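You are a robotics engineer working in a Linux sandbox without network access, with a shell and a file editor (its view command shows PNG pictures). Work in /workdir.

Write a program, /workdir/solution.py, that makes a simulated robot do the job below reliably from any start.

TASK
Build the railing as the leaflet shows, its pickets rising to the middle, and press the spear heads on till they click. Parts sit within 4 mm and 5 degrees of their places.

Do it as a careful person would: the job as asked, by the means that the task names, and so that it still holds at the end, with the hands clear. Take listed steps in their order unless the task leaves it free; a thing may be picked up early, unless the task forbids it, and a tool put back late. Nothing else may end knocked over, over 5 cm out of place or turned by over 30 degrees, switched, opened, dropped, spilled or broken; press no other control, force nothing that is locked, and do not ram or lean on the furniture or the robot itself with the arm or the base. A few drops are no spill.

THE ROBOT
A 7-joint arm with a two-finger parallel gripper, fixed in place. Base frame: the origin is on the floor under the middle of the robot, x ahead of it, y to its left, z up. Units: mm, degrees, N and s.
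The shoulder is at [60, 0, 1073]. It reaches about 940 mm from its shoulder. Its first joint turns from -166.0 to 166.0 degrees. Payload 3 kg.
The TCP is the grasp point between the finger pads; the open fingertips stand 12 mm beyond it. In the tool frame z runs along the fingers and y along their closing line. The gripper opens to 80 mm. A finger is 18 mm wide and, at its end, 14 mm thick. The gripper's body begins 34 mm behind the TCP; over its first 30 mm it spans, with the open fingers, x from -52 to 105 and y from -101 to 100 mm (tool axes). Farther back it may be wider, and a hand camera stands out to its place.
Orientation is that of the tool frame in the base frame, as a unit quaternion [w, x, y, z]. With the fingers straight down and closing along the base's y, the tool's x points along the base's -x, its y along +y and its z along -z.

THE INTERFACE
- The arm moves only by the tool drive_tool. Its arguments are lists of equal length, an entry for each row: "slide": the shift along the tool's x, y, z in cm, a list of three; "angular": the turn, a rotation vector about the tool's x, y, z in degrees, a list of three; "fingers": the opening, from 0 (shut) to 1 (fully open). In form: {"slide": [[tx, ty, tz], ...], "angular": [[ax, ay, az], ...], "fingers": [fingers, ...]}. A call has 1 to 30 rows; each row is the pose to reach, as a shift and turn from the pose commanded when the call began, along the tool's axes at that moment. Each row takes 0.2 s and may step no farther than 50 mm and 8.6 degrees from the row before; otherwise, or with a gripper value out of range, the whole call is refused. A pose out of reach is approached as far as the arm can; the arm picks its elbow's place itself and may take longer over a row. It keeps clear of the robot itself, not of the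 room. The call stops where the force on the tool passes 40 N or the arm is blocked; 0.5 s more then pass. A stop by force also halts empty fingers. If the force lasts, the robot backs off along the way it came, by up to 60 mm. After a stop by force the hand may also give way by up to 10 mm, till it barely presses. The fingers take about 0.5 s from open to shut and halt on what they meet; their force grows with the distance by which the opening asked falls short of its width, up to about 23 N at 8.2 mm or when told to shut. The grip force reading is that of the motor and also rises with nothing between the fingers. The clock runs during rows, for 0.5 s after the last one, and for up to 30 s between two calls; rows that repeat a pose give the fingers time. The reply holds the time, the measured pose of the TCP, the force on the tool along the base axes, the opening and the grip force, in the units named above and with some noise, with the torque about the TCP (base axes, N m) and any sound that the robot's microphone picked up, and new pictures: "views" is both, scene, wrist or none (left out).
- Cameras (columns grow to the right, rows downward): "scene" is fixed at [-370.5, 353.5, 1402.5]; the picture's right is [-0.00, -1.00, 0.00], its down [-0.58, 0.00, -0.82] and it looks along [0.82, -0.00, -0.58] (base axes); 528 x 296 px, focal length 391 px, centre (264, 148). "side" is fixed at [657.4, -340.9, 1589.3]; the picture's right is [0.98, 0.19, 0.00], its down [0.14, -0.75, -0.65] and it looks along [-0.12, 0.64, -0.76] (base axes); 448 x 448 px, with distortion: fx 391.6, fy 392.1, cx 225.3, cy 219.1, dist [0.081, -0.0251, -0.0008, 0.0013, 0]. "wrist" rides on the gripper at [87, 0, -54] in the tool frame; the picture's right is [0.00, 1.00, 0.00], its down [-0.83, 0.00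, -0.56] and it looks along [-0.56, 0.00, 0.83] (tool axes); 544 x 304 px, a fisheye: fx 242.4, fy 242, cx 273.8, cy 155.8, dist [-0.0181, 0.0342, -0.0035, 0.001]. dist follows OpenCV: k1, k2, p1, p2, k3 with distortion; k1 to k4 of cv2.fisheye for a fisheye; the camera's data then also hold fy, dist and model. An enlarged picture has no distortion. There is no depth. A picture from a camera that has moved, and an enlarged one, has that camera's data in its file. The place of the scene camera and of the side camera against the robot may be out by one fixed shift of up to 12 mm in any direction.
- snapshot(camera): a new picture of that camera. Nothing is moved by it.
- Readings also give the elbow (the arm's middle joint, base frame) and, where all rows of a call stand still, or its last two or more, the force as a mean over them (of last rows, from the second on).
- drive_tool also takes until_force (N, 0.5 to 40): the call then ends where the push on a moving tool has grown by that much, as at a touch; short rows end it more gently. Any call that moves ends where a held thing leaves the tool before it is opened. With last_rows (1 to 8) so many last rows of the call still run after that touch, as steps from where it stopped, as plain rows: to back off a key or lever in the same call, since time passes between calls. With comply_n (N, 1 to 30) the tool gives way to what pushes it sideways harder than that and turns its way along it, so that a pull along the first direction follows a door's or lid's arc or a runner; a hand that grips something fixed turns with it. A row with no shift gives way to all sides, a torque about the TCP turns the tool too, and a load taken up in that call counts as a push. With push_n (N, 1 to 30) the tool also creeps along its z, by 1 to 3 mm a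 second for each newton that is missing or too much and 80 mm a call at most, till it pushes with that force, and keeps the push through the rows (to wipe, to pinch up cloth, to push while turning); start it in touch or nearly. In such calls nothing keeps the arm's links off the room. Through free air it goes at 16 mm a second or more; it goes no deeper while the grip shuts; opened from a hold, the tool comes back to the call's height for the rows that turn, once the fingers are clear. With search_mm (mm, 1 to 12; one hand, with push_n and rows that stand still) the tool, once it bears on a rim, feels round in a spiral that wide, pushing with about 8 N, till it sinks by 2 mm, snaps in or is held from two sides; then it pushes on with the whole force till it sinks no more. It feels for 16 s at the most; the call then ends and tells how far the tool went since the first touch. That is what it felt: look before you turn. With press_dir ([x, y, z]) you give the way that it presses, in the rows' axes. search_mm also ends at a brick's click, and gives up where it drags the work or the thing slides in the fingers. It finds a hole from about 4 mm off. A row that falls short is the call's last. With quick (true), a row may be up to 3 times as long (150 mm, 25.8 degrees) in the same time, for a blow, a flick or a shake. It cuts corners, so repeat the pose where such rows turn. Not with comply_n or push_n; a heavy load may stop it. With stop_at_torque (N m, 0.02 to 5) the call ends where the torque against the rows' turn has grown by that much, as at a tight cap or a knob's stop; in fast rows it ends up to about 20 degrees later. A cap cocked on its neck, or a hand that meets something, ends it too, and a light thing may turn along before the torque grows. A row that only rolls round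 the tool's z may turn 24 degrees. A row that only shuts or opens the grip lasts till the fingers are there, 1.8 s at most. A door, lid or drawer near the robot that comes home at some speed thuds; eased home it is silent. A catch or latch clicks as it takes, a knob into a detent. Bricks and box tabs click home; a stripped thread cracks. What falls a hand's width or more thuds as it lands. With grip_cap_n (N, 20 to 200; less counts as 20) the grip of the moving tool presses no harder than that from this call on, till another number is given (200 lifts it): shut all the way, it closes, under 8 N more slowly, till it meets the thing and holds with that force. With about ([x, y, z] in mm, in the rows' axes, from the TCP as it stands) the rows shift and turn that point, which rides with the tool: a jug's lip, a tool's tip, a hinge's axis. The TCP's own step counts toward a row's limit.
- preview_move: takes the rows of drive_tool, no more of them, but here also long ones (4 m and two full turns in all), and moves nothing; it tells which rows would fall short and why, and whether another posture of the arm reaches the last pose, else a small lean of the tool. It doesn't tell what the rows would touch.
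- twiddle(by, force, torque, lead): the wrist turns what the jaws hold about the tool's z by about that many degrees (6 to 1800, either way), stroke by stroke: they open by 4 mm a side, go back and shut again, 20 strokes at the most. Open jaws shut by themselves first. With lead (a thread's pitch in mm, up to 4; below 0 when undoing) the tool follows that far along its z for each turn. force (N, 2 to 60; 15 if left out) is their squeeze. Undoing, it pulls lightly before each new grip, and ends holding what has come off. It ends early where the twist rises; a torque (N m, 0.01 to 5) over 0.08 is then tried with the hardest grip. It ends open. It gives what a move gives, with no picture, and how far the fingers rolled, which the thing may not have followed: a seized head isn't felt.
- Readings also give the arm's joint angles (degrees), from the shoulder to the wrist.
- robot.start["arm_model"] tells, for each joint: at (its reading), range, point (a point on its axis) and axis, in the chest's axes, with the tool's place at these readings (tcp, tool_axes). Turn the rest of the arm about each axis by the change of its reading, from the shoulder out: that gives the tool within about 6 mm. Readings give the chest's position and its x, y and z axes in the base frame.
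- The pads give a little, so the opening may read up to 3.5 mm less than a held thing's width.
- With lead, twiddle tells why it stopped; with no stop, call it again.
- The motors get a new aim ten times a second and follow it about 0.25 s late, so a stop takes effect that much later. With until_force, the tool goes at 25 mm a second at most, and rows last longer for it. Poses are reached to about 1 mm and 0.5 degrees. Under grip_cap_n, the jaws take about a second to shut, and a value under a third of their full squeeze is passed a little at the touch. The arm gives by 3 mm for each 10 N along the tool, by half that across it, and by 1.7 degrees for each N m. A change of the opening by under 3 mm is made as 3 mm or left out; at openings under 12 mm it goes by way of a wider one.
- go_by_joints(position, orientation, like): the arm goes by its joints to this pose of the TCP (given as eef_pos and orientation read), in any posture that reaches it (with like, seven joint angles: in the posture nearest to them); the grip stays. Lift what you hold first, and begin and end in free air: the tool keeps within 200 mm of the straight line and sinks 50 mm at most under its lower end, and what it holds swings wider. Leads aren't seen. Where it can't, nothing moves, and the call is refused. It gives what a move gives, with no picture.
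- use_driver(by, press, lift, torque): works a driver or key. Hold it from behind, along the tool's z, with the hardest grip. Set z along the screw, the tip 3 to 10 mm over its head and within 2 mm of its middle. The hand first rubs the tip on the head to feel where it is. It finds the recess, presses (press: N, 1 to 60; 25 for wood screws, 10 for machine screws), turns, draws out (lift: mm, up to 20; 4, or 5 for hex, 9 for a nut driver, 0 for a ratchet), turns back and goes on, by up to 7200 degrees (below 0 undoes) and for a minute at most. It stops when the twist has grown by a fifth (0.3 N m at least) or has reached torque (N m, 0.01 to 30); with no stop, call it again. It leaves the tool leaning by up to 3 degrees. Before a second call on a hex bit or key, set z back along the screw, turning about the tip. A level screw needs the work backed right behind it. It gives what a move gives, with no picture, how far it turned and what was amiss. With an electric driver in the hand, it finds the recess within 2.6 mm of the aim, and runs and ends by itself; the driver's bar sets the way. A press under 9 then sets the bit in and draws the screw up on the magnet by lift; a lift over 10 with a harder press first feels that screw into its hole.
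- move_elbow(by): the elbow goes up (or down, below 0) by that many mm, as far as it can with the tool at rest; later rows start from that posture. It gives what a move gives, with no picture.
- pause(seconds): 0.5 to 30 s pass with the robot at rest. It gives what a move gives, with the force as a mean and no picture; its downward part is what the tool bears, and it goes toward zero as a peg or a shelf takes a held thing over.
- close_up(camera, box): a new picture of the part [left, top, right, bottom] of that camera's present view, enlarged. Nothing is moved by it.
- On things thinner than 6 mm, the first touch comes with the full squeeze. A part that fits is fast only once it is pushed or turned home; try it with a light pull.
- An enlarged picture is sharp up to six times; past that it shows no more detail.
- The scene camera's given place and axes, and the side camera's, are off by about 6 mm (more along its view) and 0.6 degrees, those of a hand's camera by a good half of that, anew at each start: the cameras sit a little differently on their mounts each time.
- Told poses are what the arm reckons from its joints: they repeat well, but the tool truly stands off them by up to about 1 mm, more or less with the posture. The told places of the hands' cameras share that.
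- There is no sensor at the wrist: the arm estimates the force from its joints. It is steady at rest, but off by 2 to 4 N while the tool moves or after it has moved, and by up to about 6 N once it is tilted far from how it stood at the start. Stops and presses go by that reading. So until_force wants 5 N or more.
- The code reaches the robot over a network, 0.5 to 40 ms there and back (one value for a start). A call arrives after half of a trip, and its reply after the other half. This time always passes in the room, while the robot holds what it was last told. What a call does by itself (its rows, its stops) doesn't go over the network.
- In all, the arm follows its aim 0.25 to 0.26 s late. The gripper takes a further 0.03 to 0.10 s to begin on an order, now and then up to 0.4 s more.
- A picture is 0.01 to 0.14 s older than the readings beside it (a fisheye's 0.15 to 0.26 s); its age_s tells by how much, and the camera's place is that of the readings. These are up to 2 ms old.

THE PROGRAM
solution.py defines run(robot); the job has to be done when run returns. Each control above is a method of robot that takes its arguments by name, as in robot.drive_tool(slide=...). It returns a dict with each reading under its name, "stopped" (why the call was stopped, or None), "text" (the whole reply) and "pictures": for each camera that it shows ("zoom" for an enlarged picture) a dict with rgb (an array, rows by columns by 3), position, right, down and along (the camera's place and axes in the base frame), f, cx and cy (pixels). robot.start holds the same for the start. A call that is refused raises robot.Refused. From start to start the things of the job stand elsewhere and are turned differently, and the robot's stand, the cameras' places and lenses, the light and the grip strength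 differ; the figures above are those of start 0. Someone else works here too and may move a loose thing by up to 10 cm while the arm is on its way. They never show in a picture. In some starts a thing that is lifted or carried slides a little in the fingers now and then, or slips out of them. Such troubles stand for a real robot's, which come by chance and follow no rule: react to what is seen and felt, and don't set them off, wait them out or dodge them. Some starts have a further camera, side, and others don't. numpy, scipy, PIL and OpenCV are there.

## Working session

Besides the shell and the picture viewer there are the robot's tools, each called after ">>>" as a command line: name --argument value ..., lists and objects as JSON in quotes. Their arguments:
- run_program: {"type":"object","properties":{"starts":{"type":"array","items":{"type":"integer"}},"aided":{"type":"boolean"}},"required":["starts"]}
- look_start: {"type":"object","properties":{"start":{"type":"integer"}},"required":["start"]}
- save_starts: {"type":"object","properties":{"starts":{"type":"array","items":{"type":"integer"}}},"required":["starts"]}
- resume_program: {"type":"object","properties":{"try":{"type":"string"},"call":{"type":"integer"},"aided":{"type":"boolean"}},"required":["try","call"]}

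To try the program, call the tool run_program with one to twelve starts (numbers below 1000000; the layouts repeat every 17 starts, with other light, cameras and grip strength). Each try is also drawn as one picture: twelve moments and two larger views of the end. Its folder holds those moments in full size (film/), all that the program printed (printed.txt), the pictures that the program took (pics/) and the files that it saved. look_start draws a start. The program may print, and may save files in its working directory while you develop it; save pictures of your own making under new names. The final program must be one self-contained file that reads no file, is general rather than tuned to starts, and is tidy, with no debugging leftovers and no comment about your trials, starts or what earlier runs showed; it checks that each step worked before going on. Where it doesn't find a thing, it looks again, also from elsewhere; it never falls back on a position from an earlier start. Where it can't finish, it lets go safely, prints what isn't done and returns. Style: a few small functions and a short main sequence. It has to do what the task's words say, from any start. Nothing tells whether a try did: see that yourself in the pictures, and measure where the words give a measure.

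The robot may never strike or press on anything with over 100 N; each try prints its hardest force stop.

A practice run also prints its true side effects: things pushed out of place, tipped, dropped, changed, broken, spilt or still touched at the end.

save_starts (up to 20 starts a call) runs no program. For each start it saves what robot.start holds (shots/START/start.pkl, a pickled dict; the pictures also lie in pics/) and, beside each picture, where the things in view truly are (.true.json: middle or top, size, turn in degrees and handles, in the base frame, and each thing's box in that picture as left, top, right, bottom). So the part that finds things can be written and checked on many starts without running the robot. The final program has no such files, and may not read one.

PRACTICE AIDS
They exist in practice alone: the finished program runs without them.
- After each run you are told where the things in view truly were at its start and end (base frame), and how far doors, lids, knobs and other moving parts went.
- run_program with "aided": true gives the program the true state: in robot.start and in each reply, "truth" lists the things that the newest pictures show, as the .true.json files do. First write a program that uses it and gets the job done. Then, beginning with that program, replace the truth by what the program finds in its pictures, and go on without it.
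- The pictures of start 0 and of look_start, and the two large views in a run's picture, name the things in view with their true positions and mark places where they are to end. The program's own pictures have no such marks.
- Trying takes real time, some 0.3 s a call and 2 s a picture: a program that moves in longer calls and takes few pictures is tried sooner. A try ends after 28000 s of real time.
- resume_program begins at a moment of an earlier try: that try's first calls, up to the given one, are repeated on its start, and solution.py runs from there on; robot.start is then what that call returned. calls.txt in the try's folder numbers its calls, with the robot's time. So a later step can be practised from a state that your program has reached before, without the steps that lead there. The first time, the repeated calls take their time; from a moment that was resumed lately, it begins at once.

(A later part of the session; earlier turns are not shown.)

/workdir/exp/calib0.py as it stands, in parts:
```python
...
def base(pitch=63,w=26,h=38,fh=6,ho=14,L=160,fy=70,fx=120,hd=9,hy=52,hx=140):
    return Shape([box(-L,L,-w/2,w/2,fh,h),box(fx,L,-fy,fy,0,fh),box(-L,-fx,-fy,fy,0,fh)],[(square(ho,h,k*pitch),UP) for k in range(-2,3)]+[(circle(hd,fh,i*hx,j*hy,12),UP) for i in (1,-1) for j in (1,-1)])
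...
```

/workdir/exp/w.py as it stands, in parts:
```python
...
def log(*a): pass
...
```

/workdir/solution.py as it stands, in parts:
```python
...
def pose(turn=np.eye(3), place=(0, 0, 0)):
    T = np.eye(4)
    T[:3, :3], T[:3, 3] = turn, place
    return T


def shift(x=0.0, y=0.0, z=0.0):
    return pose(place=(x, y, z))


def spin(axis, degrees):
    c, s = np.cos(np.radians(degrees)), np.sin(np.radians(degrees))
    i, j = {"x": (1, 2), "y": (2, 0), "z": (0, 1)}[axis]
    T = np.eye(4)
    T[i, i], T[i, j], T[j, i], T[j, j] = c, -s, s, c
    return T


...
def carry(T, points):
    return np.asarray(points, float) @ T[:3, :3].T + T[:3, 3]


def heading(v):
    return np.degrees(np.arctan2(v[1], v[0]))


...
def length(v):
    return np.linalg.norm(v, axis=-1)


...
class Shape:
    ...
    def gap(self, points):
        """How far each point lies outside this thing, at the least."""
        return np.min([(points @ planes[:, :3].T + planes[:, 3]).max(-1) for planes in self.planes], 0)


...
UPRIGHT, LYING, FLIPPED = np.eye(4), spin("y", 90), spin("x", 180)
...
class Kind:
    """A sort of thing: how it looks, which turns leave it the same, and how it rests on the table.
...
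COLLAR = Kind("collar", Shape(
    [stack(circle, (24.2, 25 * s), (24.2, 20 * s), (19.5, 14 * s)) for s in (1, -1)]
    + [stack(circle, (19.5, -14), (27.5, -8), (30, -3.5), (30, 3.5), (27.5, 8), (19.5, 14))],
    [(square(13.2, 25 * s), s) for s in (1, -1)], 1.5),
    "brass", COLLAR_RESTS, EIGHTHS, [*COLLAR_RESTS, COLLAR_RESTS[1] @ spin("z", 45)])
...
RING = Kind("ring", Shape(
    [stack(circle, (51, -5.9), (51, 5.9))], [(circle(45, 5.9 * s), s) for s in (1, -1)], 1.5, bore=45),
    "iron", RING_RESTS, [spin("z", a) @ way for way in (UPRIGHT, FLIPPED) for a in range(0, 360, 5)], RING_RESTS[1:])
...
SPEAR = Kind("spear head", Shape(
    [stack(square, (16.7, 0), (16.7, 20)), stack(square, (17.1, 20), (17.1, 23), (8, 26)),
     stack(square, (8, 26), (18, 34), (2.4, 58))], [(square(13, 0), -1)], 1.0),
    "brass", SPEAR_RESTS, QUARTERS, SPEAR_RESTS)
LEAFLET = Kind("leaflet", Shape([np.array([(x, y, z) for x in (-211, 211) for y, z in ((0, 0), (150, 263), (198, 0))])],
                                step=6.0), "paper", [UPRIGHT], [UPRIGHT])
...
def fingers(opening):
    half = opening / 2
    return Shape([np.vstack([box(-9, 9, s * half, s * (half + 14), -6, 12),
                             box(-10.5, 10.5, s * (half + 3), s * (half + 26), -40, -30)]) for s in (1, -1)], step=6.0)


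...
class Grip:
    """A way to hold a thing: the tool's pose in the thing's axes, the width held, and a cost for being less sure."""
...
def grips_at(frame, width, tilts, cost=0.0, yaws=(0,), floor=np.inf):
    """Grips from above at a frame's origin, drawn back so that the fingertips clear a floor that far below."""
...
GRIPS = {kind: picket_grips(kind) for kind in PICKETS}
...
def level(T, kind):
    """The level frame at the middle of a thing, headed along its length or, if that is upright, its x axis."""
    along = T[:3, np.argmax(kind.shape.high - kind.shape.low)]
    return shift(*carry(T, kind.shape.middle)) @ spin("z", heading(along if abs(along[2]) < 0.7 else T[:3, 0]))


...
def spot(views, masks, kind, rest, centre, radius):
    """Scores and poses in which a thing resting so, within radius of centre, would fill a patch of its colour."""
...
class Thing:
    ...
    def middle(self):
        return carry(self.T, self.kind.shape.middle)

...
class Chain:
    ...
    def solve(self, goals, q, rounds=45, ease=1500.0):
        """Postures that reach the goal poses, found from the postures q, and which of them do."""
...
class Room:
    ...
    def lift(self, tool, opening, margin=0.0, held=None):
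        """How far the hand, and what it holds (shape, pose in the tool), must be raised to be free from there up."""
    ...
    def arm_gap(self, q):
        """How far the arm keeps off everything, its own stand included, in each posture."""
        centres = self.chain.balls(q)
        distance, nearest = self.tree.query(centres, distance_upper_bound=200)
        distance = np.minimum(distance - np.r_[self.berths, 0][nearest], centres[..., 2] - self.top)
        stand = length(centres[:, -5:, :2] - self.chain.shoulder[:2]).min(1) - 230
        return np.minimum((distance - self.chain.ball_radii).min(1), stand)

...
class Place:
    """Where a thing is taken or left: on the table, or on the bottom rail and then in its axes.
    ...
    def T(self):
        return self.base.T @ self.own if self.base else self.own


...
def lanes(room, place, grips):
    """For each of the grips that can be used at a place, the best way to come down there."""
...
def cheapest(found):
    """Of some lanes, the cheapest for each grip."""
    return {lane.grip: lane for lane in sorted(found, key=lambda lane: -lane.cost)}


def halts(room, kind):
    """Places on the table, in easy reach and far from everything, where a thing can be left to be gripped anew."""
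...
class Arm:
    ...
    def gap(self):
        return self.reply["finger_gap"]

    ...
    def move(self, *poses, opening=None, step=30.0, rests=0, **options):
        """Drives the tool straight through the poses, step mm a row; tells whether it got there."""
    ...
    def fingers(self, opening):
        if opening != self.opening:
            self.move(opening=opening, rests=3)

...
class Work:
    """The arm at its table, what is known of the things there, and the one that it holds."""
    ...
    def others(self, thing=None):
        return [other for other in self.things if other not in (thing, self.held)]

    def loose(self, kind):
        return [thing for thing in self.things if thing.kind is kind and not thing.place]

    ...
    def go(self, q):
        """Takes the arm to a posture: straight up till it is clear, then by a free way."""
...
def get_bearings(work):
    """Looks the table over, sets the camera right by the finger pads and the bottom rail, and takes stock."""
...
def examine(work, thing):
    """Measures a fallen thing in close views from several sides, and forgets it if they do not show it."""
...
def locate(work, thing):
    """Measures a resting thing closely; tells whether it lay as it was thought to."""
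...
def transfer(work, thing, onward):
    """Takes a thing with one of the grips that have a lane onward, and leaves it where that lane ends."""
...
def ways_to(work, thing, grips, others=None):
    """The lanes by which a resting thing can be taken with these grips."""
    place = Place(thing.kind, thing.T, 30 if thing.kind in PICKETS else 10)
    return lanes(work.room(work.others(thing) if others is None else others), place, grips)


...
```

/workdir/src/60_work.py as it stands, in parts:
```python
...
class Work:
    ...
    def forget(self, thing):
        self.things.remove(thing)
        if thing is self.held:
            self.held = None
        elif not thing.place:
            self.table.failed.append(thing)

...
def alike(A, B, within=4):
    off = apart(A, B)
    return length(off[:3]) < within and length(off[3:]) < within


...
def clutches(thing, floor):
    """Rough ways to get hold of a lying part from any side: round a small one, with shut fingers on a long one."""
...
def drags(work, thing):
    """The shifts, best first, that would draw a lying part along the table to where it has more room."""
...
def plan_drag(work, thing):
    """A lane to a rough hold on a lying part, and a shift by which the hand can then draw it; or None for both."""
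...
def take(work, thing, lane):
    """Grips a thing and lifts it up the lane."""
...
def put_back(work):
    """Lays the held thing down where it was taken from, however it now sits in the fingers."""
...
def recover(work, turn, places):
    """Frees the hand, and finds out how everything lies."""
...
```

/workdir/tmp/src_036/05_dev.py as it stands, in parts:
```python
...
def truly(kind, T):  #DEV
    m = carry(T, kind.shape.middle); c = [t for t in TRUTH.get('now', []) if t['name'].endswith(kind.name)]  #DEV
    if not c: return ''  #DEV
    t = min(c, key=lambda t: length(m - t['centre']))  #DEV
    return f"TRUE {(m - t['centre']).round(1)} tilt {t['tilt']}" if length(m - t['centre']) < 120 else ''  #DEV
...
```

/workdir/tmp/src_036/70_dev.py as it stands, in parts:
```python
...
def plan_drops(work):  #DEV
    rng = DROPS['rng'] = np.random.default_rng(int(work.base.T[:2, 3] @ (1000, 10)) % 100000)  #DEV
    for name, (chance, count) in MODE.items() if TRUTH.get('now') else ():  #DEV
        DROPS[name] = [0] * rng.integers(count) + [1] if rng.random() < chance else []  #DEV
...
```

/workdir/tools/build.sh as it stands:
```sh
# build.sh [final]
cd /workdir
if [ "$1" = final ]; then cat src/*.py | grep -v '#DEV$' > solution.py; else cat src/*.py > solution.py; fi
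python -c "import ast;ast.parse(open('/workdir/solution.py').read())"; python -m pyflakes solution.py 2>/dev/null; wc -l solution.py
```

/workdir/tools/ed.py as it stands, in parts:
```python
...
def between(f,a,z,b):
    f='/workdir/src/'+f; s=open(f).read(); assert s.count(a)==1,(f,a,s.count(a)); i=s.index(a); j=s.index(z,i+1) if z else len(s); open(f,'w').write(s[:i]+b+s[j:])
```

View /workdir/tmp/a.png

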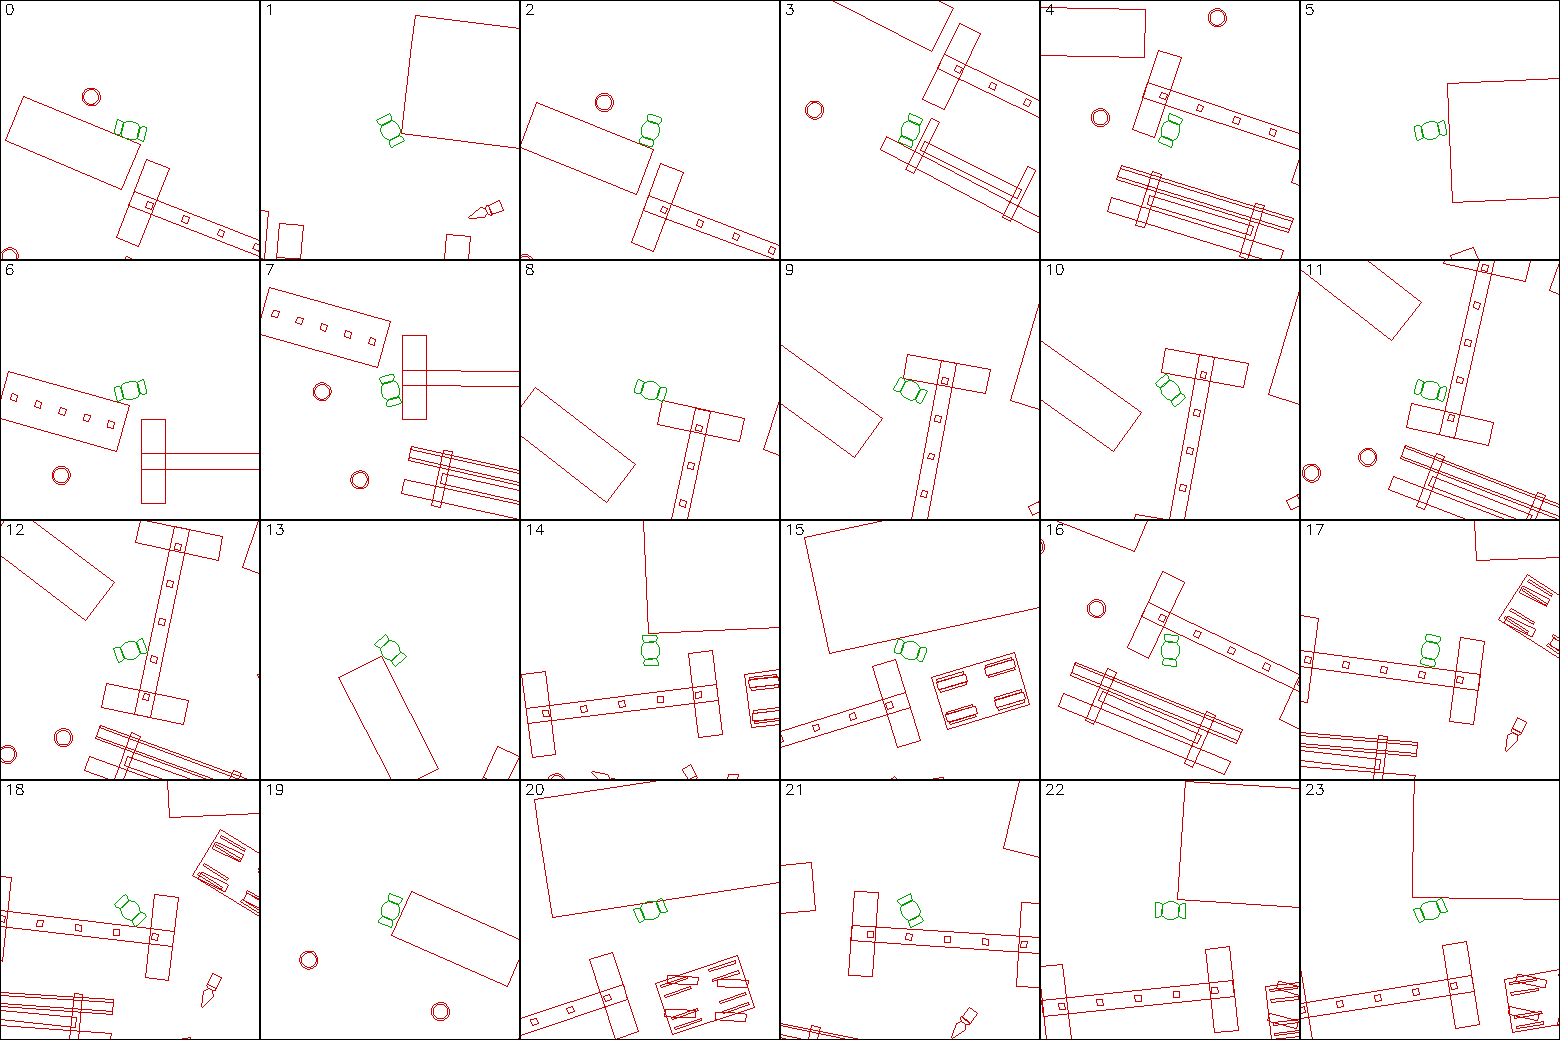

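```bash
cd /workdir && export OMP_NUM_THREADS=1 OPENBLAS_NUM_THREADS=1 && bash tools/build.sh && cat >> solution.py <<'E'


def tr(thing):
    m = thing.middle; c = [t for t in TRUTH.get('now', []) if t['name'].endswith(thing.kind.name)]
    t = min(c, key=lambda t: length(m - t['centre']), default=None)
    return (np.array(t['centre']), t['yaw'], t['tilt']) if t and length(m - t['centre']) < 150 else None

def lay(work, thing, k):
    kind = thing.kind; keep = kind.halts; kind.halts = [h for h in keep if k(h)]
    room = work.room(work.others(thing)); grips = list(ways_to(work, thing, GRIPS[kind]))
    found = [lane for halt in halts(room, kind) for lane in lanes(room, halt, grips).values()]
    kind.halts = keep
    transfer(work, thing, cheapest(found))

def trial(work, thing, tilt, angle, depth, far=40):
    arm, kind, room = work.arm, thing.kind, work.room(work.others(thing))
    skin = carry(thing.T, kind.shape.skin); spot = thing.middle
    if kind is RING: spot = spot + carry(level(thing.T, kind) - shift(*spot) + np.eye(4), (0, 0, 0)) * 0 + (20, 0, 0)
    top = skin[length(skin[:, :2] - spot[:2]) < 14, 2].max()
    place = Place(Kind(kind.name, kind.shape, kind.colour, kind.rests, [UPRIGHT]), thing.T)
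    way = carry(spin('z', heading(level(thing.T, kind)[:3, 0]) + angle), (far, 0, 0))
    if (thing.middle[:2] - arm.chain.shoulder[:2]) @ way[:2] * (length(thing.middle[:2] - arm.chain.shoulder[:2]) - 560) > 0: way = -way
    G = grips_at(inverse(thing.T) @ shift(*spot[:2], top), 0, (tilt,), 0, range(0, 360, 20), 0)
    picks = [l for l in lanes(room, place, G).values() if not room.lift(shift(*way) @ thing.T @ l.hold, 0)]
    if not picks: return print('no lane', kind.name, tilt)
    lane = min(picks, key=lambda l: l.cost)
    work.go(lane.q); locate(work, thing); before = tr(thing); m0 = thing.middle
    tool = thing.T @ lane.hold if kind is not RING and kind is not COLLAR else shift(*(thing.middle - carry(place.T, kind.shape.middle))) @ place.T @ lane.hold
    above = shift(z=arm.T[2, 3] - tool[2, 3]) @ tool
    arm.move(above, opening=0, rests=3); ok = arm.move(tool, step=10, until_force=8); F0 = np.array(arm.reply['force'])
    arm.move(shift(z=-depth) @ tool, step=1, rests=3); F1 = np.array(arm.reply['force']) - F0
    ok2 = arm.move(shift(*way) @ arm.T, step=4, until_force=20); F2 = np.array(arm.reply['force']) - F0
    arm.move(shift(z=above[2, 3] - arm.T[2, 3]) @ arm.T, step=15); arm.fingers(80)
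    thing.T = shift(*way) @ thing.T
    examine(work, thing); after = tr(thing)
    print(kind.name, 'tilt', tilt, 'angle', angle, 'depth', depth, ok, ok2, 'F', F1, F2, 'way', way[:2], 'seen', (thing.middle - m0)[:2], 'true', before and after and (after[0] - before[0], after[1] - before[1], after[2]), 'kept', thing in work.things, flush=True)
    if thing not in work.things: work.things.append(thing)

def run(robot):
    robot = Spy(robot); work = Work(robot); get_bearings(work); plan_drops(work)
    n = int(work.base.T[0, 3]) % 2
    near = lambda kind: min(work.loose(kind), key=lambda t: abs(length(t.middle[:2] - work.arm.chain.shoulder[:2]) - 560))
    jobs = {0: [(SPEAR, None), (SHORT, lambda h: abs(h[2, 2]) < .5)], 1: [(COLLAR, lambda h: abs(h[2, 2]) < .5), (RING, lambda h: abs(h[2, 2]) > .5)]}
    for kind, k in jobs[0] + jobs[1] if False else jobs[int(work.base.T[1, 3] > 200)]:
        try:
            thing = near(kind)
            if k: lay(work, thing, k)
            for tilt, angle, depth in ((0, 90, 4), (-35, 90, 4), (-20, 0, 4), (-50, 45, 3)):
                trial(work, thing, tilt, angle, depth)
        except Exception as e:
            import traceback; print(kind.name, 'EXC', traceback.format_exc()[-300:])
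E
```

```text
1917 solution.py
```

>>> run_program --starts '[0,15]' --aided true

```text
start 0: the program ran to its end; ended at 467 s after 228 calls; force stops 0; side effects: none; picture: runs/039_start0/film.png
truly, at the start (base frame, mm): bottom rail middle [452.0, 371.0, 759.0], turned -43.0 degrees; short picket middle [247.0, 634.0, 830.0], turned -47.0 degrees; medium picket middle [333.0, 541.0, 840.0], turned -47.0 degrees; long picket middle [219.0, 665.0, 850.0], turned -47.0 degrees; medium picket middle [276.0, 603.0, 840.0], turned -47.0 degrees; short picket middle [304.0, 572.0, 830.0], turned -47.0 degrees; cast collar middle [223.0, 429.0, 765.0], turned -176.0 degrees; cast collar middle [582.0, 475.0, 765.0], turned 114.0 degrees; cast collar middle [137.0, 608.0, 765.0], turned -45.0 degrees; channel rail middle [347.0, 280.0, 759.0], turned -47.0 degrees; flat rail middle [306.0, 242.0, 756.0], turned -47.0 degrees; iron ring middle [639.0, 238.0, 774.0], turned -81.0 degrees; iron ring middle [694.0, 247.0, 774.0], turned -81.0 degrees; iron ring middle [652.0, 155.0, 774.0], turned -81.0 degrees; iron ring middle [707.0, 164.0, 774.0], turned -81.0 degrees; spear head middle [575.0, -51.0, 749.0], turned -25.0 degrees
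truly, at the end (base frame, mm): bottom rail middle [452.0, 371.0, 759.0], turned -43.0 degrees; short picket middle [247.0, 634.0, 830.0], turned -47.0 degrees; medium picket middle [333.0, 541.0, 840.0], turned -47.0 degrees; long picket middle [219.0, 665.0, 850.0], turned -47.0 degrees; medium picket middle [276.0, 603.0, 840.0], turned -47.0 degrees; short picket middle [304.0, 572.0, 830.0], turned -47.0 degrees; cast collar middle [223.0, 429.0, 765.0], turned -176.0 degrees; cast collar middle [582.0, 475.0, 765.0], turned 114.0 degrees; cast collar middle [97.0, 538.0, 755.0], turned -133.0 degrees; channel rail middle [347.0, 280.0, 759.0], turned -47.0 degrees; flat rail middle [306.0, 242.0, 756.0], turned -47.0 degrees; iron ring middle [639.0, 238.0, 774.0], turned -81.0 degrees; iron ring middle [694.0, 247.0, 774.0], turned -81.0 degrees; iron ring middle [620.0, 56.0, 746.0], turned -157.0 degrees; iron ring middle [707.0, 164.0, 774.0], turned -81.0 degrees; spear head middle [575.0, -51.0, 749.0], turned -25.0 degrees
collar tilt 0 angle 90 depth 4 True True F [ 0.4 -0.5  6.1] [0.8 0.1 0.9] way [-28.28 -28.28] seen [-12.11 -11.93] true (array([-13., -13.,   0.]), 181.0, 90) kept True
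collar tilt -35 angle 90 depth 4 True True F [ 0.  -1.4  5.9] [-0.5  0.9  0.2] way [27.9  28.66] seen [12.28 12.86] true (array([13., 13.,  0.]), -180.0, 90) kept True
collar tilt -20 angle 0 depth 4 True True F [-1.8  0.8  3.8] [-0.4 -2.2  7.7] way [ 28.95 -27.61] seen [ 27.46 -27.1 ] true (array([ 27., -27.,   0.]), 1.0, 90) kept True
collar tilt -50 angle 45 depth 3 True True F [-0.4  1.3  3.7] [-2.   0.8  0.3] way [39.97  1.42] seen [-0.3  -0.07] true (array([0., 0., 0.]), 0.0, 90) kept True
ring tilt 0 angle 90 depth 4 True True F [-1.6  0.1  6. ] [ 2.6 -1.6  7.1] way [-28.28  28.28] seen [-20.49  23.86] true (array([-21.,  23.,   0.]), -357.0, 0) kept True
ring tilt -35 angle 90 depth 4 True True F [-1.   1.1  5. ] [-0.6 -0.9  1.6] way [ 27.55 -29.  ] seen [ 18.44 -25.87] true (array([ 19., -26.,   0.]), 20.0, 0) kept True
ring tilt -20 angle 0 depth 4 True True F [0.3 0.3 7.5] [ 3.4 -2.   3.8] way [-39.65   5.28] seen [-35.48   4.54] true (array([-36.,   5.,   0.]), 1.0, 0) kept True
ring tilt -50 angle 45 depth 3 True True F [-0.1 -0.6  1.4] [-0.6 -1.5  2.7] way [30.96 25.33] seen [22.27 14.26] true (array([22., 14.,  0.]), 1.0, 0) kept True

start 15: the program ran to its end; ended at 463 s after 206 calls; force stops 1, the hardest at 40 N; side effects: none; picture: runs/039_start15/film.png
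truly, at the start (base frame, mm): bottom rail middle [640.0, 0.0, 759.0], turned -90.0 degrees; short picket middle [663.0, 384.0, 830.0], turned -95.0 degrees; medium picket middle [653.0, 259.0, 840.0], turned -95.0 degrees; long picket middle [667.0, 426.0, 850.0], turned -95.0 degrees; medium picket middle [660.0, 342.0, 840.0], turned -95.0 degrees; short picket middle [656.0, 301.0, 830.0], turned -95.0 degrees; cast collar middle [780.0, 15.0, 765.0], turned 172.0 degrees; cast collar middle [487.0, 329.0, 765.0], turned -14.0 degrees; cast collar middle [878.0, 335.0, 765.0], turned -67.0 degrees; channel rail middle [476.0, 55.0, 759.0], turned -91.0 degrees; flat rail middle [420.0, 55.0, 756.0], turned -91.0 degrees; iron ring middle [686.0, -265.0, 774.0], turned -101.0 degrees; iron ring middle [741.0, -276.0, 774.0], turned -101.0 degrees; iron ring middle [670.0, -348.0, 774.0], turned -101.0 degrees; iron ring middle [725.0, -358.0, 774.0], turned -101.0 degrees; spear head middle [558.0, -318.0, 749.0], turned 36.0 degrees
truly, at the end (base frame, mm): bottom rail middle [640.0, 0.0, 759.0], turned -90.0 degrees; short picket middle [663.0, 384.0, 830.0], turned -95.0 degrees; medium picket middle [653.0, 259.0, 840.0], turned -95.0 degrees; long picket middle [667.0, 426.0, 850.0], turned -95.0 degrees; medium picket middle [660.0, 342.0, 840.0], turned -95.0 degrees; short picket middle [520.0, -481.0, 745.0], turned 88.0 degrees; cast collar middle [780.0, 15.0, 765.0], turned 172.0 degrees; cast collar middle [487.0, 329.0, 765.0], turned -14.0 degrees; cast collar middle [878.0, 335.0, 765.0], turned -67.0 degrees; channel rail middle [476.0, 55.0, 759.0], turned -91.0 degrees; flat rail middle [420.0, 55.0, 756.0], turned -91.0 degrees; iron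 ring middle [686.0, -265.0, 774.0], turned -101.0 degrees; iron ring middle [741.0, -276.0, 774.0], turned -101.0 degrees; iron ring middle [670.0, -348.0, 774.0], turned -101.0 degrees; iron ring middle [725.0, -358.0, 774.0], turned -101.0 degrees; spear head middle [558.0, -318.0, 749.0], turned 36.0 degrees
spear head tilt 0 angle 90 depth 4 True False F [-1.9  1.7  6.9] [ 1.   0.5 -0.1] way [-27.46  29.09] seen [-0.74 -0.03] true (array([0., 0., 0.]), 0.0, 89) kept True
spear head tilt -35 angle 90 depth 4 True True F [-3.1  1.9  5.2] [ 1.9 -3.1  5.2] way [-25.49  30.83] seen [-24.34  28.91] true (array([0., 0., 0.]), 0.0, 89) kept True
spear head tilt -20 angle 0 depth 4 True True F [-1.2 -0.7  5.7] [-2.8  0.2  5.2] way [33.95 21.15] seen [32.07 19.08] true (array([0., 0., 0.]), 0.0, 89) kept True
spear head tilt -50 angle 45 depth 3 True True F [-0.8 -0.1  3. ] [0.1 4.4 3.4] way [ -7.96 -39.2 ] seen [ -6.8  -37.43] true (array([0., 0., 0.]), 0.0, 89) kept True
short picket tilt 0 angle 90 depth 4 True True F [ 1.3 -1.2  2.9] [ 0.9 -4.2  2.1] way [ 0. 40.] seen [ 0.72 28.23] true (array([ 1., 28.,  0.]), 6.0, 90) kept True
short picket tilt -35 angle 90 depth 4 True True F [-0.2  0.3  2.4] [-1.4  0.3  0.8] way [-4.16 39.78] seen [-2.29 31.77] true (array([-3., 31.,  0.]), -8.0, 90) kept True
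short picket tilt -20 angle 0 depth 4 True True F [-0.4 -0.6  4.4] [ 0.5 -1.9  6.2] way [-39.97   1.52] seen [-30.78   0.88] true (array([-31.,   1.,   0.]), 0.0, 90) kept True
short picket tilt -50 angle 45 depth 3 True True F [0.  1.5 2.1] [0.5 1.8 1.1] way [-29.52 -26.99] seen [-19.37 -17.91] true (array([-20., -18.,   0.]), 0.0, 90) kept True
```

```bash
cd /workdir && awk '/locate spear/{c++} c==1' runs/039_start15/log.txt | head -12 | cut -c1-420; echo; awk '/locate spear/{c++} c==2' runs/039_start15/log.txt | head -8 | cut -c1-260; echo;  awk '/locate short/{c++} c==2' runs/039_start15/log.txt | head -8 | cut -c1-260
```

```text
  locate spear head 0.9 [-0.16  0.92 -0.36  0.51  0.01 -0.01] TRUE [-76.8 -88.9  -1.3] tilt 89
   mv 38 71.1 [ 481.7 -407.9  835.4] err [-0.4  -0.23  0.6   0.24 -0.23 -0.05] F [-2.3, -0.8, 1.0] gap 0.0 20.1 q [-43  27  -1 120   1  33 -44]  mean force: [-2.13, -0.64, 0.95]
   mv 39 74.2 [ 481.7 -407.9  770.9] err [-0.4  -0.23  0.18  0.24 -0.23 -0.05] F [-1.8, -0.1, 0.3] gap 0.0 19.7 q [-43  36  -1 118   1  26 -44] 
   mv 40 76.1 [ 481.7 -408.3  769.9] err [-0.41 -0.63 -2.82  0.24 -0.23 -0.05] F [-3.7, 1.6, 7.2] gap 0.0 20.0 q [-43  36  -1 118   1  26 -44]  mean force: [-3.8, 1.52, 7.22]
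   mv 41 77.6 [ 474.3 -400.5  769.9] err [-20.66 -21.74  -2.82   0.46  -0.34  -0.05] F [-0.8, 0.4, 0.2] gap 0.0 0.1 q [-43  34  -1 120   1  25 -44] stopped in row 5: the force on the tool passed its limit at 40 N (the readings are from after the stop); the commanded pose is now the measured one stops so far: 1, the hardest at 40 N stopped in row 5: the force on the tool passed its limit at 40 N (the readings are from
   mv 42 79.1 [ 474.5 -400.6  835.7] err [-0.2  -0.1   0.3  -0.   -0.11  0.  ] F [-0.9, 0.3, -0.3] gap 0.0 0.0 q [-43  26  -1 122   1  32 -44]  stops so far: 1, the hardest at 40 N
   mv 43 80.6 [ 474.5 -400.6  835.8] err [-0.2  -0.1   0.2  -0.   -0.11  0.  ] F [-1.1, 0.0, -0.4] gap 80.0 0.1 q [-43  26  -1 122   1  32 -44]  mean force: [-0.95, 0.15, -0.39] stops so far: 1, the hardest at 40 N
   mv 44 84.8 [ 520.8 -429.5  886. ] err [-0.83 -0.46  0.19 -0.13 -0.03  0.05] F [-0.9, -0.8, -2.2] gap 80.0 0.0 q [ -55   43   17   82  -12   82 -176]  stops so far: 1, the hardest at 40 N
   pic 12 f 1099.9
   mv 47 89.9 [ 467.1 -459.8  891. ] err [ 0.13 -0.17 -0.19  0.23 -0.12 -0.04] F [-1.9, -0.2, -0.4] gap 80.0 0.0 q [-42  24  -2 115 -42  42 -46]  stops so far: 1, the hardest at 40 N
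   mv 48 93.7 [ 414.7 -302.1  885.8] err [ 0.35  0.35 -0.32  0.15 -0.31 -0.18] F [0.3, -1.9, 1.4] gap 80.0 0.1 q [-34   5 -15 149 -75   4  86]  stops so far: 1, the hardest at 40 N
   pic 13 f 1084.9

  locate spear head 0.92 [-0.09 -0.13 -0.1  -0.3  -0.   -0.  ] TRUE [-77.4 -88.9  -0.4] tilt 89
   mv 57 115.2 [ 480.4 -408.   840. ] err [-0.35 -0.21 -0.25 -0.14 -0.06  0.12] F [-1.0, 1.2, 0.3] gap 0.0 18.3 q [-51  38   0  98  27  71  33]  mean force: [-1.16, 0.87, 0.2] stops so far: 1, the hardest at 40 N
   mv 58 118.3 [ 480.4 -407.7  774.5] err [-0.36 -0.26  0.29 -0.06  0.01  0.15] F [-1.8, -0.2, 1.2] gap 0.0 17.9 q [-51  45   0  97  28  66  31]  stops so far: 1, the hardest at 40 N
   mv 59 120.5 [ 480.3 -407.9  773.1] err [ 0.95 -0.33 -1.96 -0.06  0.01  0.15] F [-4.9, 1.7, 6.4] gap 0.0 18.4 q [-51  45   0  96  28  66  31]  mean force: [-4.89, 1.62, 6.59] stops so far: 1, the hardest at 40 N
   mv 60 123.2 [ 456.2 -377.9  773. ] err [ 0.42  1.18 -2.22 -0.31 -0.2   0.07] F [0.1, -3.3, 6.4] gap 0.0 17.6 q [-52  40   1 107  28  61  29]  stops so far: 1, the hardest at 40 N
   mv 61 124.7 [ 455.3 -376.9  840.3] err [ 0.1   0.13 -0.3  -0.07 -0.14  0.15] F [-1.2, 1.4, -2.5] gap 0.0 18.1 q [-52  32   0 109  28  67  31]  stops so far: 1, the hardest at 40 N
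   mv 62 126.2 [ 455.2 -376.9  839.9] err [-0.15  0.03  0.02 -0.07 -0.14  0.15] F [-1.9, 1.3, -1.7] gap 79.6 0.1 q [-52  32   0 109  28  67  31]  mean force: [-1.65, 1.33, -1.96] stops so far: 1, the hardest at 40 N
   mv 63 132.2 [ 522.6 -428.7  886.3] err [ 0.49  0.01  0.12 -0.12  0.09 -0.1 ] F [0.4, 0.5, -0.5] gap 79.6 0.1 q [ -56   43   17   82  -12   82 -176]  stops so far: 1, the hardest at 40 N

  locate short picket 0.75 [-0.06  0.3   0.71 -0.12  0.    0.  ] TRUE [-1.4  0.1 -1.3] tilt 90
   mv 135 307.1 [ 571.7 -523.3  827.8] err [ 0.14  0.3  -0.   -0.03  0.47  0.4 ] F [-2.2, -1.0, -1.3] gap 0.0 20.4 q [-45  50   0  79   0  51 -26]  mean force: [-1.82, -0.81, -1.28] stops so far: 1, the hardest at 40 N
   mv 136 310.2 [ 571.9 -523.3  763.1] err [-0.05  0.37 -0.2  -0.05  0.36  0.4 ] F [-1.3, 0.8, 2.5] gap 0.0 20.5 q [-45  57  -1  76   0  47 -26]  stops so far: 1, the hardest at 40 N
   mv 137 312.4 [ 572.2 -523.4  762.2] err [-0.36  0.38 -3.3  -0.    0.    0.27] F [0.0, -0.4, 5.4] gap 0.0 20.2 q [-45  57   0  77   0  46 -26]  mean force: [-0.5, -0.18, 5.75] stops so far: 1, the hardest at 40 N
   mv 138 315.1 [ 572.4 -484.8  762.1] err [-1.03 -0.87 -3.2   0.23 -0.04  0.4 ] F [-0.4, -3.4, 4.6] gap 0.0 20.6 q [-43  52  -1  86   0  42 -23]  stops so far: 1, the hardest at 40 N
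   mv 139 316.6 [ 571.6 -484.   827.3] err [-0.   -0.39  0.5   0.04  0.23  0.29] F [-0.1, -1.2, -0.9] gap 0.0 20.5 q [-43  45  -1  89   1  47 -24]  stops so far: 1, the hardest at 40 N
   mv 140 318.1 [ 571.7 -484.3  827.8] err [-0.2  -0.64  0.    0.04  0.23  0.29] F [1.0, -1.2, -1.6] gap 79.6 0.0 q [-43  45  -1  88   1  47 -24]  mean force: [0.98, -1.3, -1.63] stops so far: 1, the hardest at 40 N
   mv 141 320.6 [ 440.2 -436.1  925.9] err [ 0.1  -0.33 -0.19 -0.01 -0.1  -0.19] F [0.4, -1.6, -0.7] gap 79.6 0.0 q [-49  12   2 133  42  16 -66]  stops so far: 1, the hardest at 40 N
```

```bash
cd /workdir && export OMP_NUM_THREADS=1 OPENBLAS_NUM_THREADS=1 && cat > /tmp/e.py <<'E'
exec(open('/workdir/tools/ed.py').read())
between('60_work.py','def clutches(','def drags(','''def presses(thing):
    """Ways to set the shut fingers on top of a lying part, from any side."""
    kind, skin, grips = thing.kind, carry(thing.T, thing.kind.shape.skin), []
    ends = (-24, 0, 24) if kind is RING else (-60, 0, 60)
    for x, y in itertools.product(ends, (-7, 0, 7)):
        spot = carry(level(thing.T, kind), (x, y, 0))[:2]
        under = skin[length(skin[:, :2] - spot) < 13]
        if len(under):
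            grips += grips_at(inverse(thing.T) @ shift(*spot, under[:, 2].max()), 0, (0, -20, -35, -50),
                              abs(x) / 100 + abs(y) / 10, range(0, 360, 20), floor=0)
    return grips


''')
between('60_work.py','def plan_drag(','def take(','''def plan_drag(work, thing):
    """A lane that sets the fingers on a lying part, and a shift by which they can then draw it; or None for both."""
    kind, room, ways = thing.kind, work.room(work.others(thing)), drags(work, thing)
    place = Place(Kind(kind.name, kind.shape, kind.colour, kind.rests, [UPRIGHT]), thing.T)
    picks = sorted(lanes(room, place, presses(thing) if ways else ()).values(), key=lambda lane: lane.cost)
    for way, lane in itertools.product(ways, picks[:20]):
        tools = np.array([shift(*way * k / 6) @ thing.T @ lane.hold for k in range(1, 7)])
        if not any(room.lift(tool, 0) for tool in tools):
            q, works = room.chain.solve(tools, [lane.q] * 6, rounds=20, ease=0)
            if works.all() and room.arm_gap(q).min() > 8:
                return lane, way
    return None, None


def drag_free(work, thing):
    """Presses the shut fingers on a part that no grip suits, and draws it into the open; tells whether it could."""
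    arm, planned, (lane, way) = work.arm, thing.middle, plan_drag(work, thing)
    if lane is None:
        return False
    log('DRAG', thing.kind.name, 'tilt', np.degrees(np.arccos(-.9999 * (thing.T @ lane.hold)[2, 2])), lane.cost, way, thing.middle, truly(thing.kind, thing.T))  #DEV
    tool = thing.T @ lane.hold
    work.go(lane.q)
    locate(work, thing)
    if length(thing.middle - planned) < 4 and alike(arm.T, arm.chain.tools(lane.q[None])[0], 10):
        tool = shift(*thing.middle - planned) @ tool
        arm.move(shift(z=lane.top) @ tool, opening=0, rests=3)
        if arm.move(tool, step=10, until_force=8):
            arm.move(tool, tool, tool, tool, shift(*way) @ tool, step=4, push_n=7, press_dir=(-tool[2, :3]).tolist())
            arm.T = arm.measured
            thing.T = shift(*(arm.T - tool)[:2, 3]) @ thing.T
        arm.move(shift(z=lane.top) @ arm.T, step=15)
        arm.fingers(80)
        examine(work, thing)
    return True


''')
E
python /tmp/e.py; (timeout 550 python exp/mc.py "spear head" 0 12 > tmp/mc1.txt 2>&1 &) ; cat > exp/drag_run.py <<'E'


def drop_on_leaflet(work, thing, rng):
    arm, leaf = work.arm, work.loose(LEAFLET)[0]
    lane = min(ways_to(work, thing, GRIPS[thing.kind]).values(), key=lambda l: l.cost)
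    work.go(lane.q); locate(work, thing); take(work, thing, lane)
    room = work.room()
    for _ in range(40):
        p = carry(leaf.T, (rng.uniform(-190, 190), 12, 0))
        if length(p[:2] - arm.chain.shoulder[:2]) > 800: continue
        R = spin('z', rng.uniform(0, 360)) @ pose(thing.T[:3, :3]) @ shift(*-thing.kind.shape.middle)
        T = shift(*p) @ R; T = shift(z=room.top - carry(T, thing.kind.shape.corners)[:, 2].min() + 45) @ T
        found = lanes(room, Place(thing.kind, T, 0, 40), [Grip(work.hold, work.width)])
        if found:
            l = next(iter(found.values())); work.hold = l.hold; work.go(l.q); tool = T @ l.hold
            arm.move(shift(z=room.lift(tool, 50, 0, (thing.kind.shape, inverse(l.hold)))) @ tool, step=10, until_force=8)
            arm.fingers(round(work.width) + 11); arm.move(shift(z=60) @ arm.T); work.forget(thing)
            return True
    put_back(work)

def run(robot):
    robot = Spy(robot); work = Work(robot); get_bearings(work); plan_drops(work); rng = DROPS['rng']
    kinds = [SPEAR, [COLLAR, RING, SHORT][rng.integers(3)], SPEAR]
    for kind in kinds:
        try:
            old = list(work.things); thing = min(work.loose(kind), key=lambda t: (t.kind is RING and t.T[2, 2] > .5, getattr(t, 'used', 0), abs(length(t.middle[:2] - work.arm.chain.shoulder[:2]) - 560)))
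            if not drop_on_leaflet(work, thing, rng): print('no drop', kind.name); continue
            for turn in (0, 9):
                recover(work, turn, []); new = [t for t in work.loose(kind) if t not in old]
                if new: break
            if not new: print(kind.name, 'NOT FOUND'); continue
            thing = new[0]; thing.used = 1; leaf = work.loose(LEAFLET)[0]
            s = f"{kind.name} at {carry(inverse(leaf.T), thing.middle).round()} gap {leaf.kind.shape.gap(carry(inverse(leaf.T) @ thing.T, kind.shape.skin)).min():.1f} grips {len(ways_to(work, thing, GRIPS[kind]))}"
            for k in range(2):
                m = thing.middle
                if not drag_free(work, thing): s += ' | no drag'; break
                if thing not in work.things: s += ' | lost'; break
                n = len(ways_to(work, thing, GRIPS[kind])); s += f' | moved {(thing.middle - m).round()} grips {n}'
                if n > 3: break
            print(s, flush=True)
        except Trouble as e: print(kind.name, 'TROUBLE', e)
        except Exception as e:
            import traceback; print(kind.name, 'EXC', traceback.format_exc()[-400:])
E
bash tools/build.sh && cat exp/drag_run.py >> solution.py
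```

```text
1916 solution.py
```

>>> run_program --starts '[3,0,9,5]' --aided true

```text
start 3: the program ran to its end; ended at 135 s after 78 calls; force stops 0; side effects: none; picture: runs/040_start3/film.png
truly, at the start (base frame, mm): bottom rail middle [398.0, 490.0, 759.0], turned -41.0 degrees; short picket middle [185.0, 744.0, 830.0], turned -43.0 degrees; medium picket middle [278.0, 659.0, 840.0], turned -43.0 degrees; long picket middle [155.0, 772.0, 850.0], turned -43.0 degrees; medium picket middle [216.0, 716.0, 840.0], turned -43.0 degrees; short picket middle [247.0, 687.0, 830.0], turned -43.0 degrees; cast collar middle [52.0, 687.0, 765.0], turned 111.0 degrees; cast collar middle [271.0, 777.0, 765.0], turned 71.0 degrees; cast collar middle [52.0, 573.0, 765.0], turned -142.0 degrees; channel rail middle [296.0, 428.0, 759.0], turned -43.0 degrees; flat rail middle [258.0, 387.0, 756.0], turned -43.0 degrees; iron ring middle [620.0, 276.0, 774.0], turned -38.0 degrees; iron ring middle [655.0, 320.0, 774.0], turned -38.0 degrees; iron ring middle [686.0, 224.0, 774.0], turned -38.0 degrees; iron ring middle [721.0, 268.0, 774.0], turned -38.0 degrees; spear head middle [571.0, 540.0, 749.0], turned 146.0 degrees
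truly, at the end (base frame, mm): bottom rail middle [398.0, 490.0, 759.0], turned -41.0 degrees; short picket middle [185.0, 744.0, 830.0], turned -43.0 degrees; medium picket middle [278.0, 659.0, 840.0], turned -43.0 degrees; long picket middle [155.0, 772.0, 850.0], turned -43.0 degrees; medium picket middle [216.0, 716.0, 840.0], turned -43.0 degrees; short picket middle [247.0, 687.0, 830.0], turned -43.0 degrees; cast collar middle [52.0, 687.0, 765.0], turned 111.0 degrees; cast collar middle [271.0, 777.0, 765.0], turned 71.0 degrees; cast collar middle [52.0, 573.0, 765.0], turned -142.0 degrees; channel rail middle [296.0, 428.0, 759.0], turned -43.0 degrees; flat rail middle [258.0, 387.0, 756.0], turned -43.0 degrees; iron ring middle [620.0, 276.0, 774.0], turned -38.0 degrees; iron ring middle [655.0, 320.0, 774.0], turned -38.0 degrees; iron ring middle [686.0, 224.0, 774.0], turned -38.0 degrees; iron ring middle [721.0, 268.0, 774.0], turned -38.0 degrees; spear head middle [571.0, 540.0, 749.0], turned 146.0 degrees
no drop spear head
no drop short picket
no drop spear head

start 0: the program ran to its end; ended at 330 s after 150 calls; force stops 0; side effects: none; picture: runs/040_start0/film.png
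truly, at the start (base frame, mm): bottom rail middle [452.0, 371.0, 759.0], turned -43.0 degrees; short picket middle [247.0, 634.0, 830.0], turned -47.0 degrees; medium picket middle [333.0, 541.0, 840.0], turned -47.0 degrees; long picket middle [219.0, 665.0, 850.0], turned -47.0 degrees; medium picket middle [276.0, 603.0, 840.0], turned -47.0 degrees; short picket middle [304.0, 572.0, 830.0], turned -47.0 degrees; cast collar middle [223.0, 429.0, 765.0], turned -176.0 degrees; cast collar middle [582.0, 475.0, 765.0], turned 114.0 degrees; cast collar middle [137.0, 608.0, 765.0], turned -45.0 degrees; channel rail middle [347.0, 280.0, 759.0], turned -47.0 degrees; flat rail middle [306.0, 242.0, 756.0], turned -47.0 degrees; iron ring middle [639.0, 238.0, 774.0], turned -81.0 degrees; iron ring middle [694.0, 247.0, 774.0], turned -81.0 degrees; iron ring middle [652.0, 155.0, 774.0], turned -81.0 degrees; iron ring middle [707.0, 164.0, 774.0], turned -81.0 degrees; spear head middle [575.0, -51.0, 749.0], turned -25.0 degrees
truly, at the end (base frame, mm): bottom rail middle [452.0, 371.0, 759.0], turned -43.0 degrees; short picket middle [247.0, 634.0, 830.0], turned -47.0 degrees; medium picket middle [333.0, 541.0, 840.0], turned -47.0 degrees; long picket middle [219.0, 665.0, 850.0], turned -47.0 degrees; medium picket middle [276.0, 603.0, 840.0], turned -47.0 degrees; short picket middle [304.0, 572.0, 830.0], turned -47.0 degrees; cast collar middle [223.0, 429.0, 765.0], turned -176.0 degrees; cast collar middle [582.0, 475.0, 765.0], turned 114.0 degrees; cast collar middle [137.0, 609.0, 765.0], turned -45.0 degrees; channel rail middle [347.0, 280.0, 759.0], turned -47.0 degrees; flat rail middle [306.0, 242.0, 756.0], turned -47.0 degrees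; iron ring middle [639.0, 238.0, 774.0], turned -81.0 degrees; iron ring middle [694.0, 247.0, 774.0], turned -81.0 degrees; iron ring middle [652.0, 155.0, 774.0], turned -81.0 degrees; iron ring middle [707.0, 164.0, 774.0], turned -81.0 degrees; spear head middle [788.0, 190.0, 749.0], turned -47.0 degrees
no drop spear head
no drop collar
spear head at [-44. -45.  14.] gap 15.3 grips 0 | moved [ 54. -71.  -4.] grips 0 | moved [ 11. -18.   0.] grips 1

start 9: the program ran to its end; ended at 347 s after 170 calls; force stops 1, the hardest at 40 N; side effects: none; picture: runs/040_start9/film.png
truly, at the start (base frame, mm): bottom rail middle [583.0, 164.0, 759.0], turned -88.0 degrees; short picket middle [615.0, 604.0, 830.0], turned -111.0 degrees; medium picket middle [570.0, 486.0, 840.0], turned -111.0 degrees; long picket middle [630.0, 643.0, 850.0], turned -111.0 degrees; medium picket middle [600.0, 565.0, 840.0], turned -111.0 degrees; short picket middle [585.0, 525.0, 830.0], turned -111.0 degrees; cast collar middle [387.0, 520.0, 765.0], turned -6.0 degrees; cast collar middle [375.0, 423.0, 765.0], turned 40.0 degrees; cast collar middle [732.0, 249.0, 765.0], turned -148.0 degrees; channel rail middle [461.0, 208.0, 759.0], turned -93.0 degrees; flat rail middle [405.0, 211.0, 756.0], turned -93.0 degrees; iron ring middle [597.0, -62.0, 774.0], turned -87.0 degrees; iron ring middle [653.0, -58.0, 774.0], turned -87.0 degrees; iron ring middle [602.0, -145.0, 774.0], turned -87.0 degrees; iron ring middle [658.0, -142.0, 774.0], turned -87.0 degrees; spear head middle [715.0, 0.0, 749.0], turned 111.0 degrees
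truly, at the end (base frame, mm): bottom rail middle [583.0, 164.0, 759.0], turned -88.0 degrees; short picket middle [615.0, 604.0, 830.0], turned -111.0 degrees; medium picket middle [570.0, 486.0, 840.0], turned -111.0 degrees; long picket middle [630.0, 643.0, 850.0], turned -111.0 degrees; medium picket middle [600.0, 565.0, 840.0], turned -111.0 degrees; short picket middle [585.0, 525.0, 830.0], turned -111.0 degrees; cast collar middle [387.0, 520.0, 765.0], turned -6.0 degrees; cast collar middle [704.0, -323.0, 755.0], turned 69.0 degrees; cast collar middle [732.0, 249.0, 765.0], turned -148.0 degrees; channel rail middle [461.0, 208.0, 759.0], turned -93.0 degrees; flat rail middle [405.0, 211.0, 756.0], turned -93.0 degrees; iron ring middle [597.0, -62.0, 774.0], turned -87.0 degrees; iron ring middle [653.0, -58.0, 774.0], turned -87.0 degrees; iron ring middle [602.0, -145.0, 774.0], turned -87.0 degrees; iron ring middle [658.0, -142.0, 774.0], turned -87.0 degrees; spear head middle [715.0, 0.0, 749.0], turned 111.0 degrees
no drop spear head
collar at [231. -70.  15.] gap 41.0 grips 25 | moved [-27.  17.   1.] grips 22
spear head at [-41. -71.   9.] gap 38.6 grips 1 | moved [ -5. -27.   1.] grips 0 | no drag

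start 5: the program ran to its end; ended at 139 s after 77 calls; force stops 0; side effects: none; picture: runs/040_start5/film.png
truly, at the start (base frame, mm): bottom rail middle [534.0, 480.0, 759.0], turned 150.0 degrees; short picket middle [292.0, 726.0, 830.0], turned -45.0 degrees; medium picket middle [381.0, 637.0, 840.0], turned -45.0 degrees; long picket middle [262.0, 756.0, 850.0], turned -45.0 degrees; medium picket middle [322.0, 697.0, 840.0], turned -45.0 degrees; short picket middle [351.0, 667.0, 830.0], turned -45.0 degrees; cast collar middle [250.0, 446.0, 765.0], turned 2.0 degrees; cast collar middle [267.0, 604.0, 765.0], turned -79.0 degrees; cast collar middle [583.0, 723.0, 765.0], turned -163.0 degrees; channel rail middle [458.0, 344.0, 759.0], turned -42.0 degrees; flat rail middle [421.0, 302.0, 756.0], turned -42.0 degrees; iron ring middle [763.0, 262.0, 774.0], turned -78.0 degrees; iron ring middle [818.0, 274.0, 774.0], turned -78.0 degrees; iron ring middle [781.0, 180.0, 774.0], turned -78.0 degrees; iron ring middle [836.0, 192.0, 774.0], turned -78.0 degrees; spear head middle [590.0, 171.0, 749.0], turned 121.0 degrees
truly, at the end (base frame, mm): bottom rail middle [534.0, 480.0, 759.0], turned 150.0 degrees; short picket middle [292.0, 726.0, 830.0], turned -45.0 degrees; medium picket middle [381.0, 637.0, 840.0], turned -45.0 degrees; long picket middle [262.0, 756.0, 850.0], turned -45.0 degrees; medium picket middle [322.0, 696.0, 840.0], turned -45.0 degrees; short picket middle [352.0, 667.0, 830.0], turned -45.0 degrees; cast collar middle [250.0, 446.0, 765.0], turned 2.0 degrees; cast collar middle [267.0, 604.0, 765.0], turned -79.0 degrees; cast collar middle [583.0, 723.0, 765.0], turned -163.0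 degrees; channel rail middle [458.0, 344.0, 759.0], turned -42.0 degrees; flat rail middle [421.0, 302.0, 756.0], turned -42.0 degrees; iron ring middle [763.0, 262.0, 774.0], turned -78.0 degrees; iron ring middle [818.0, 274.0, 774.0], turned -78.0 degrees; iron ring middle [781.0, 180.0, 774.0], turned -78.0 degrees; iron ring middle [836.0, 192.0, 774.0], turned -78.0 degrees; spear head middle [590.0, 171.0, 749.0], turned 121.0 degrees
no drop spear head
no drop short picket
no drop spear head
```

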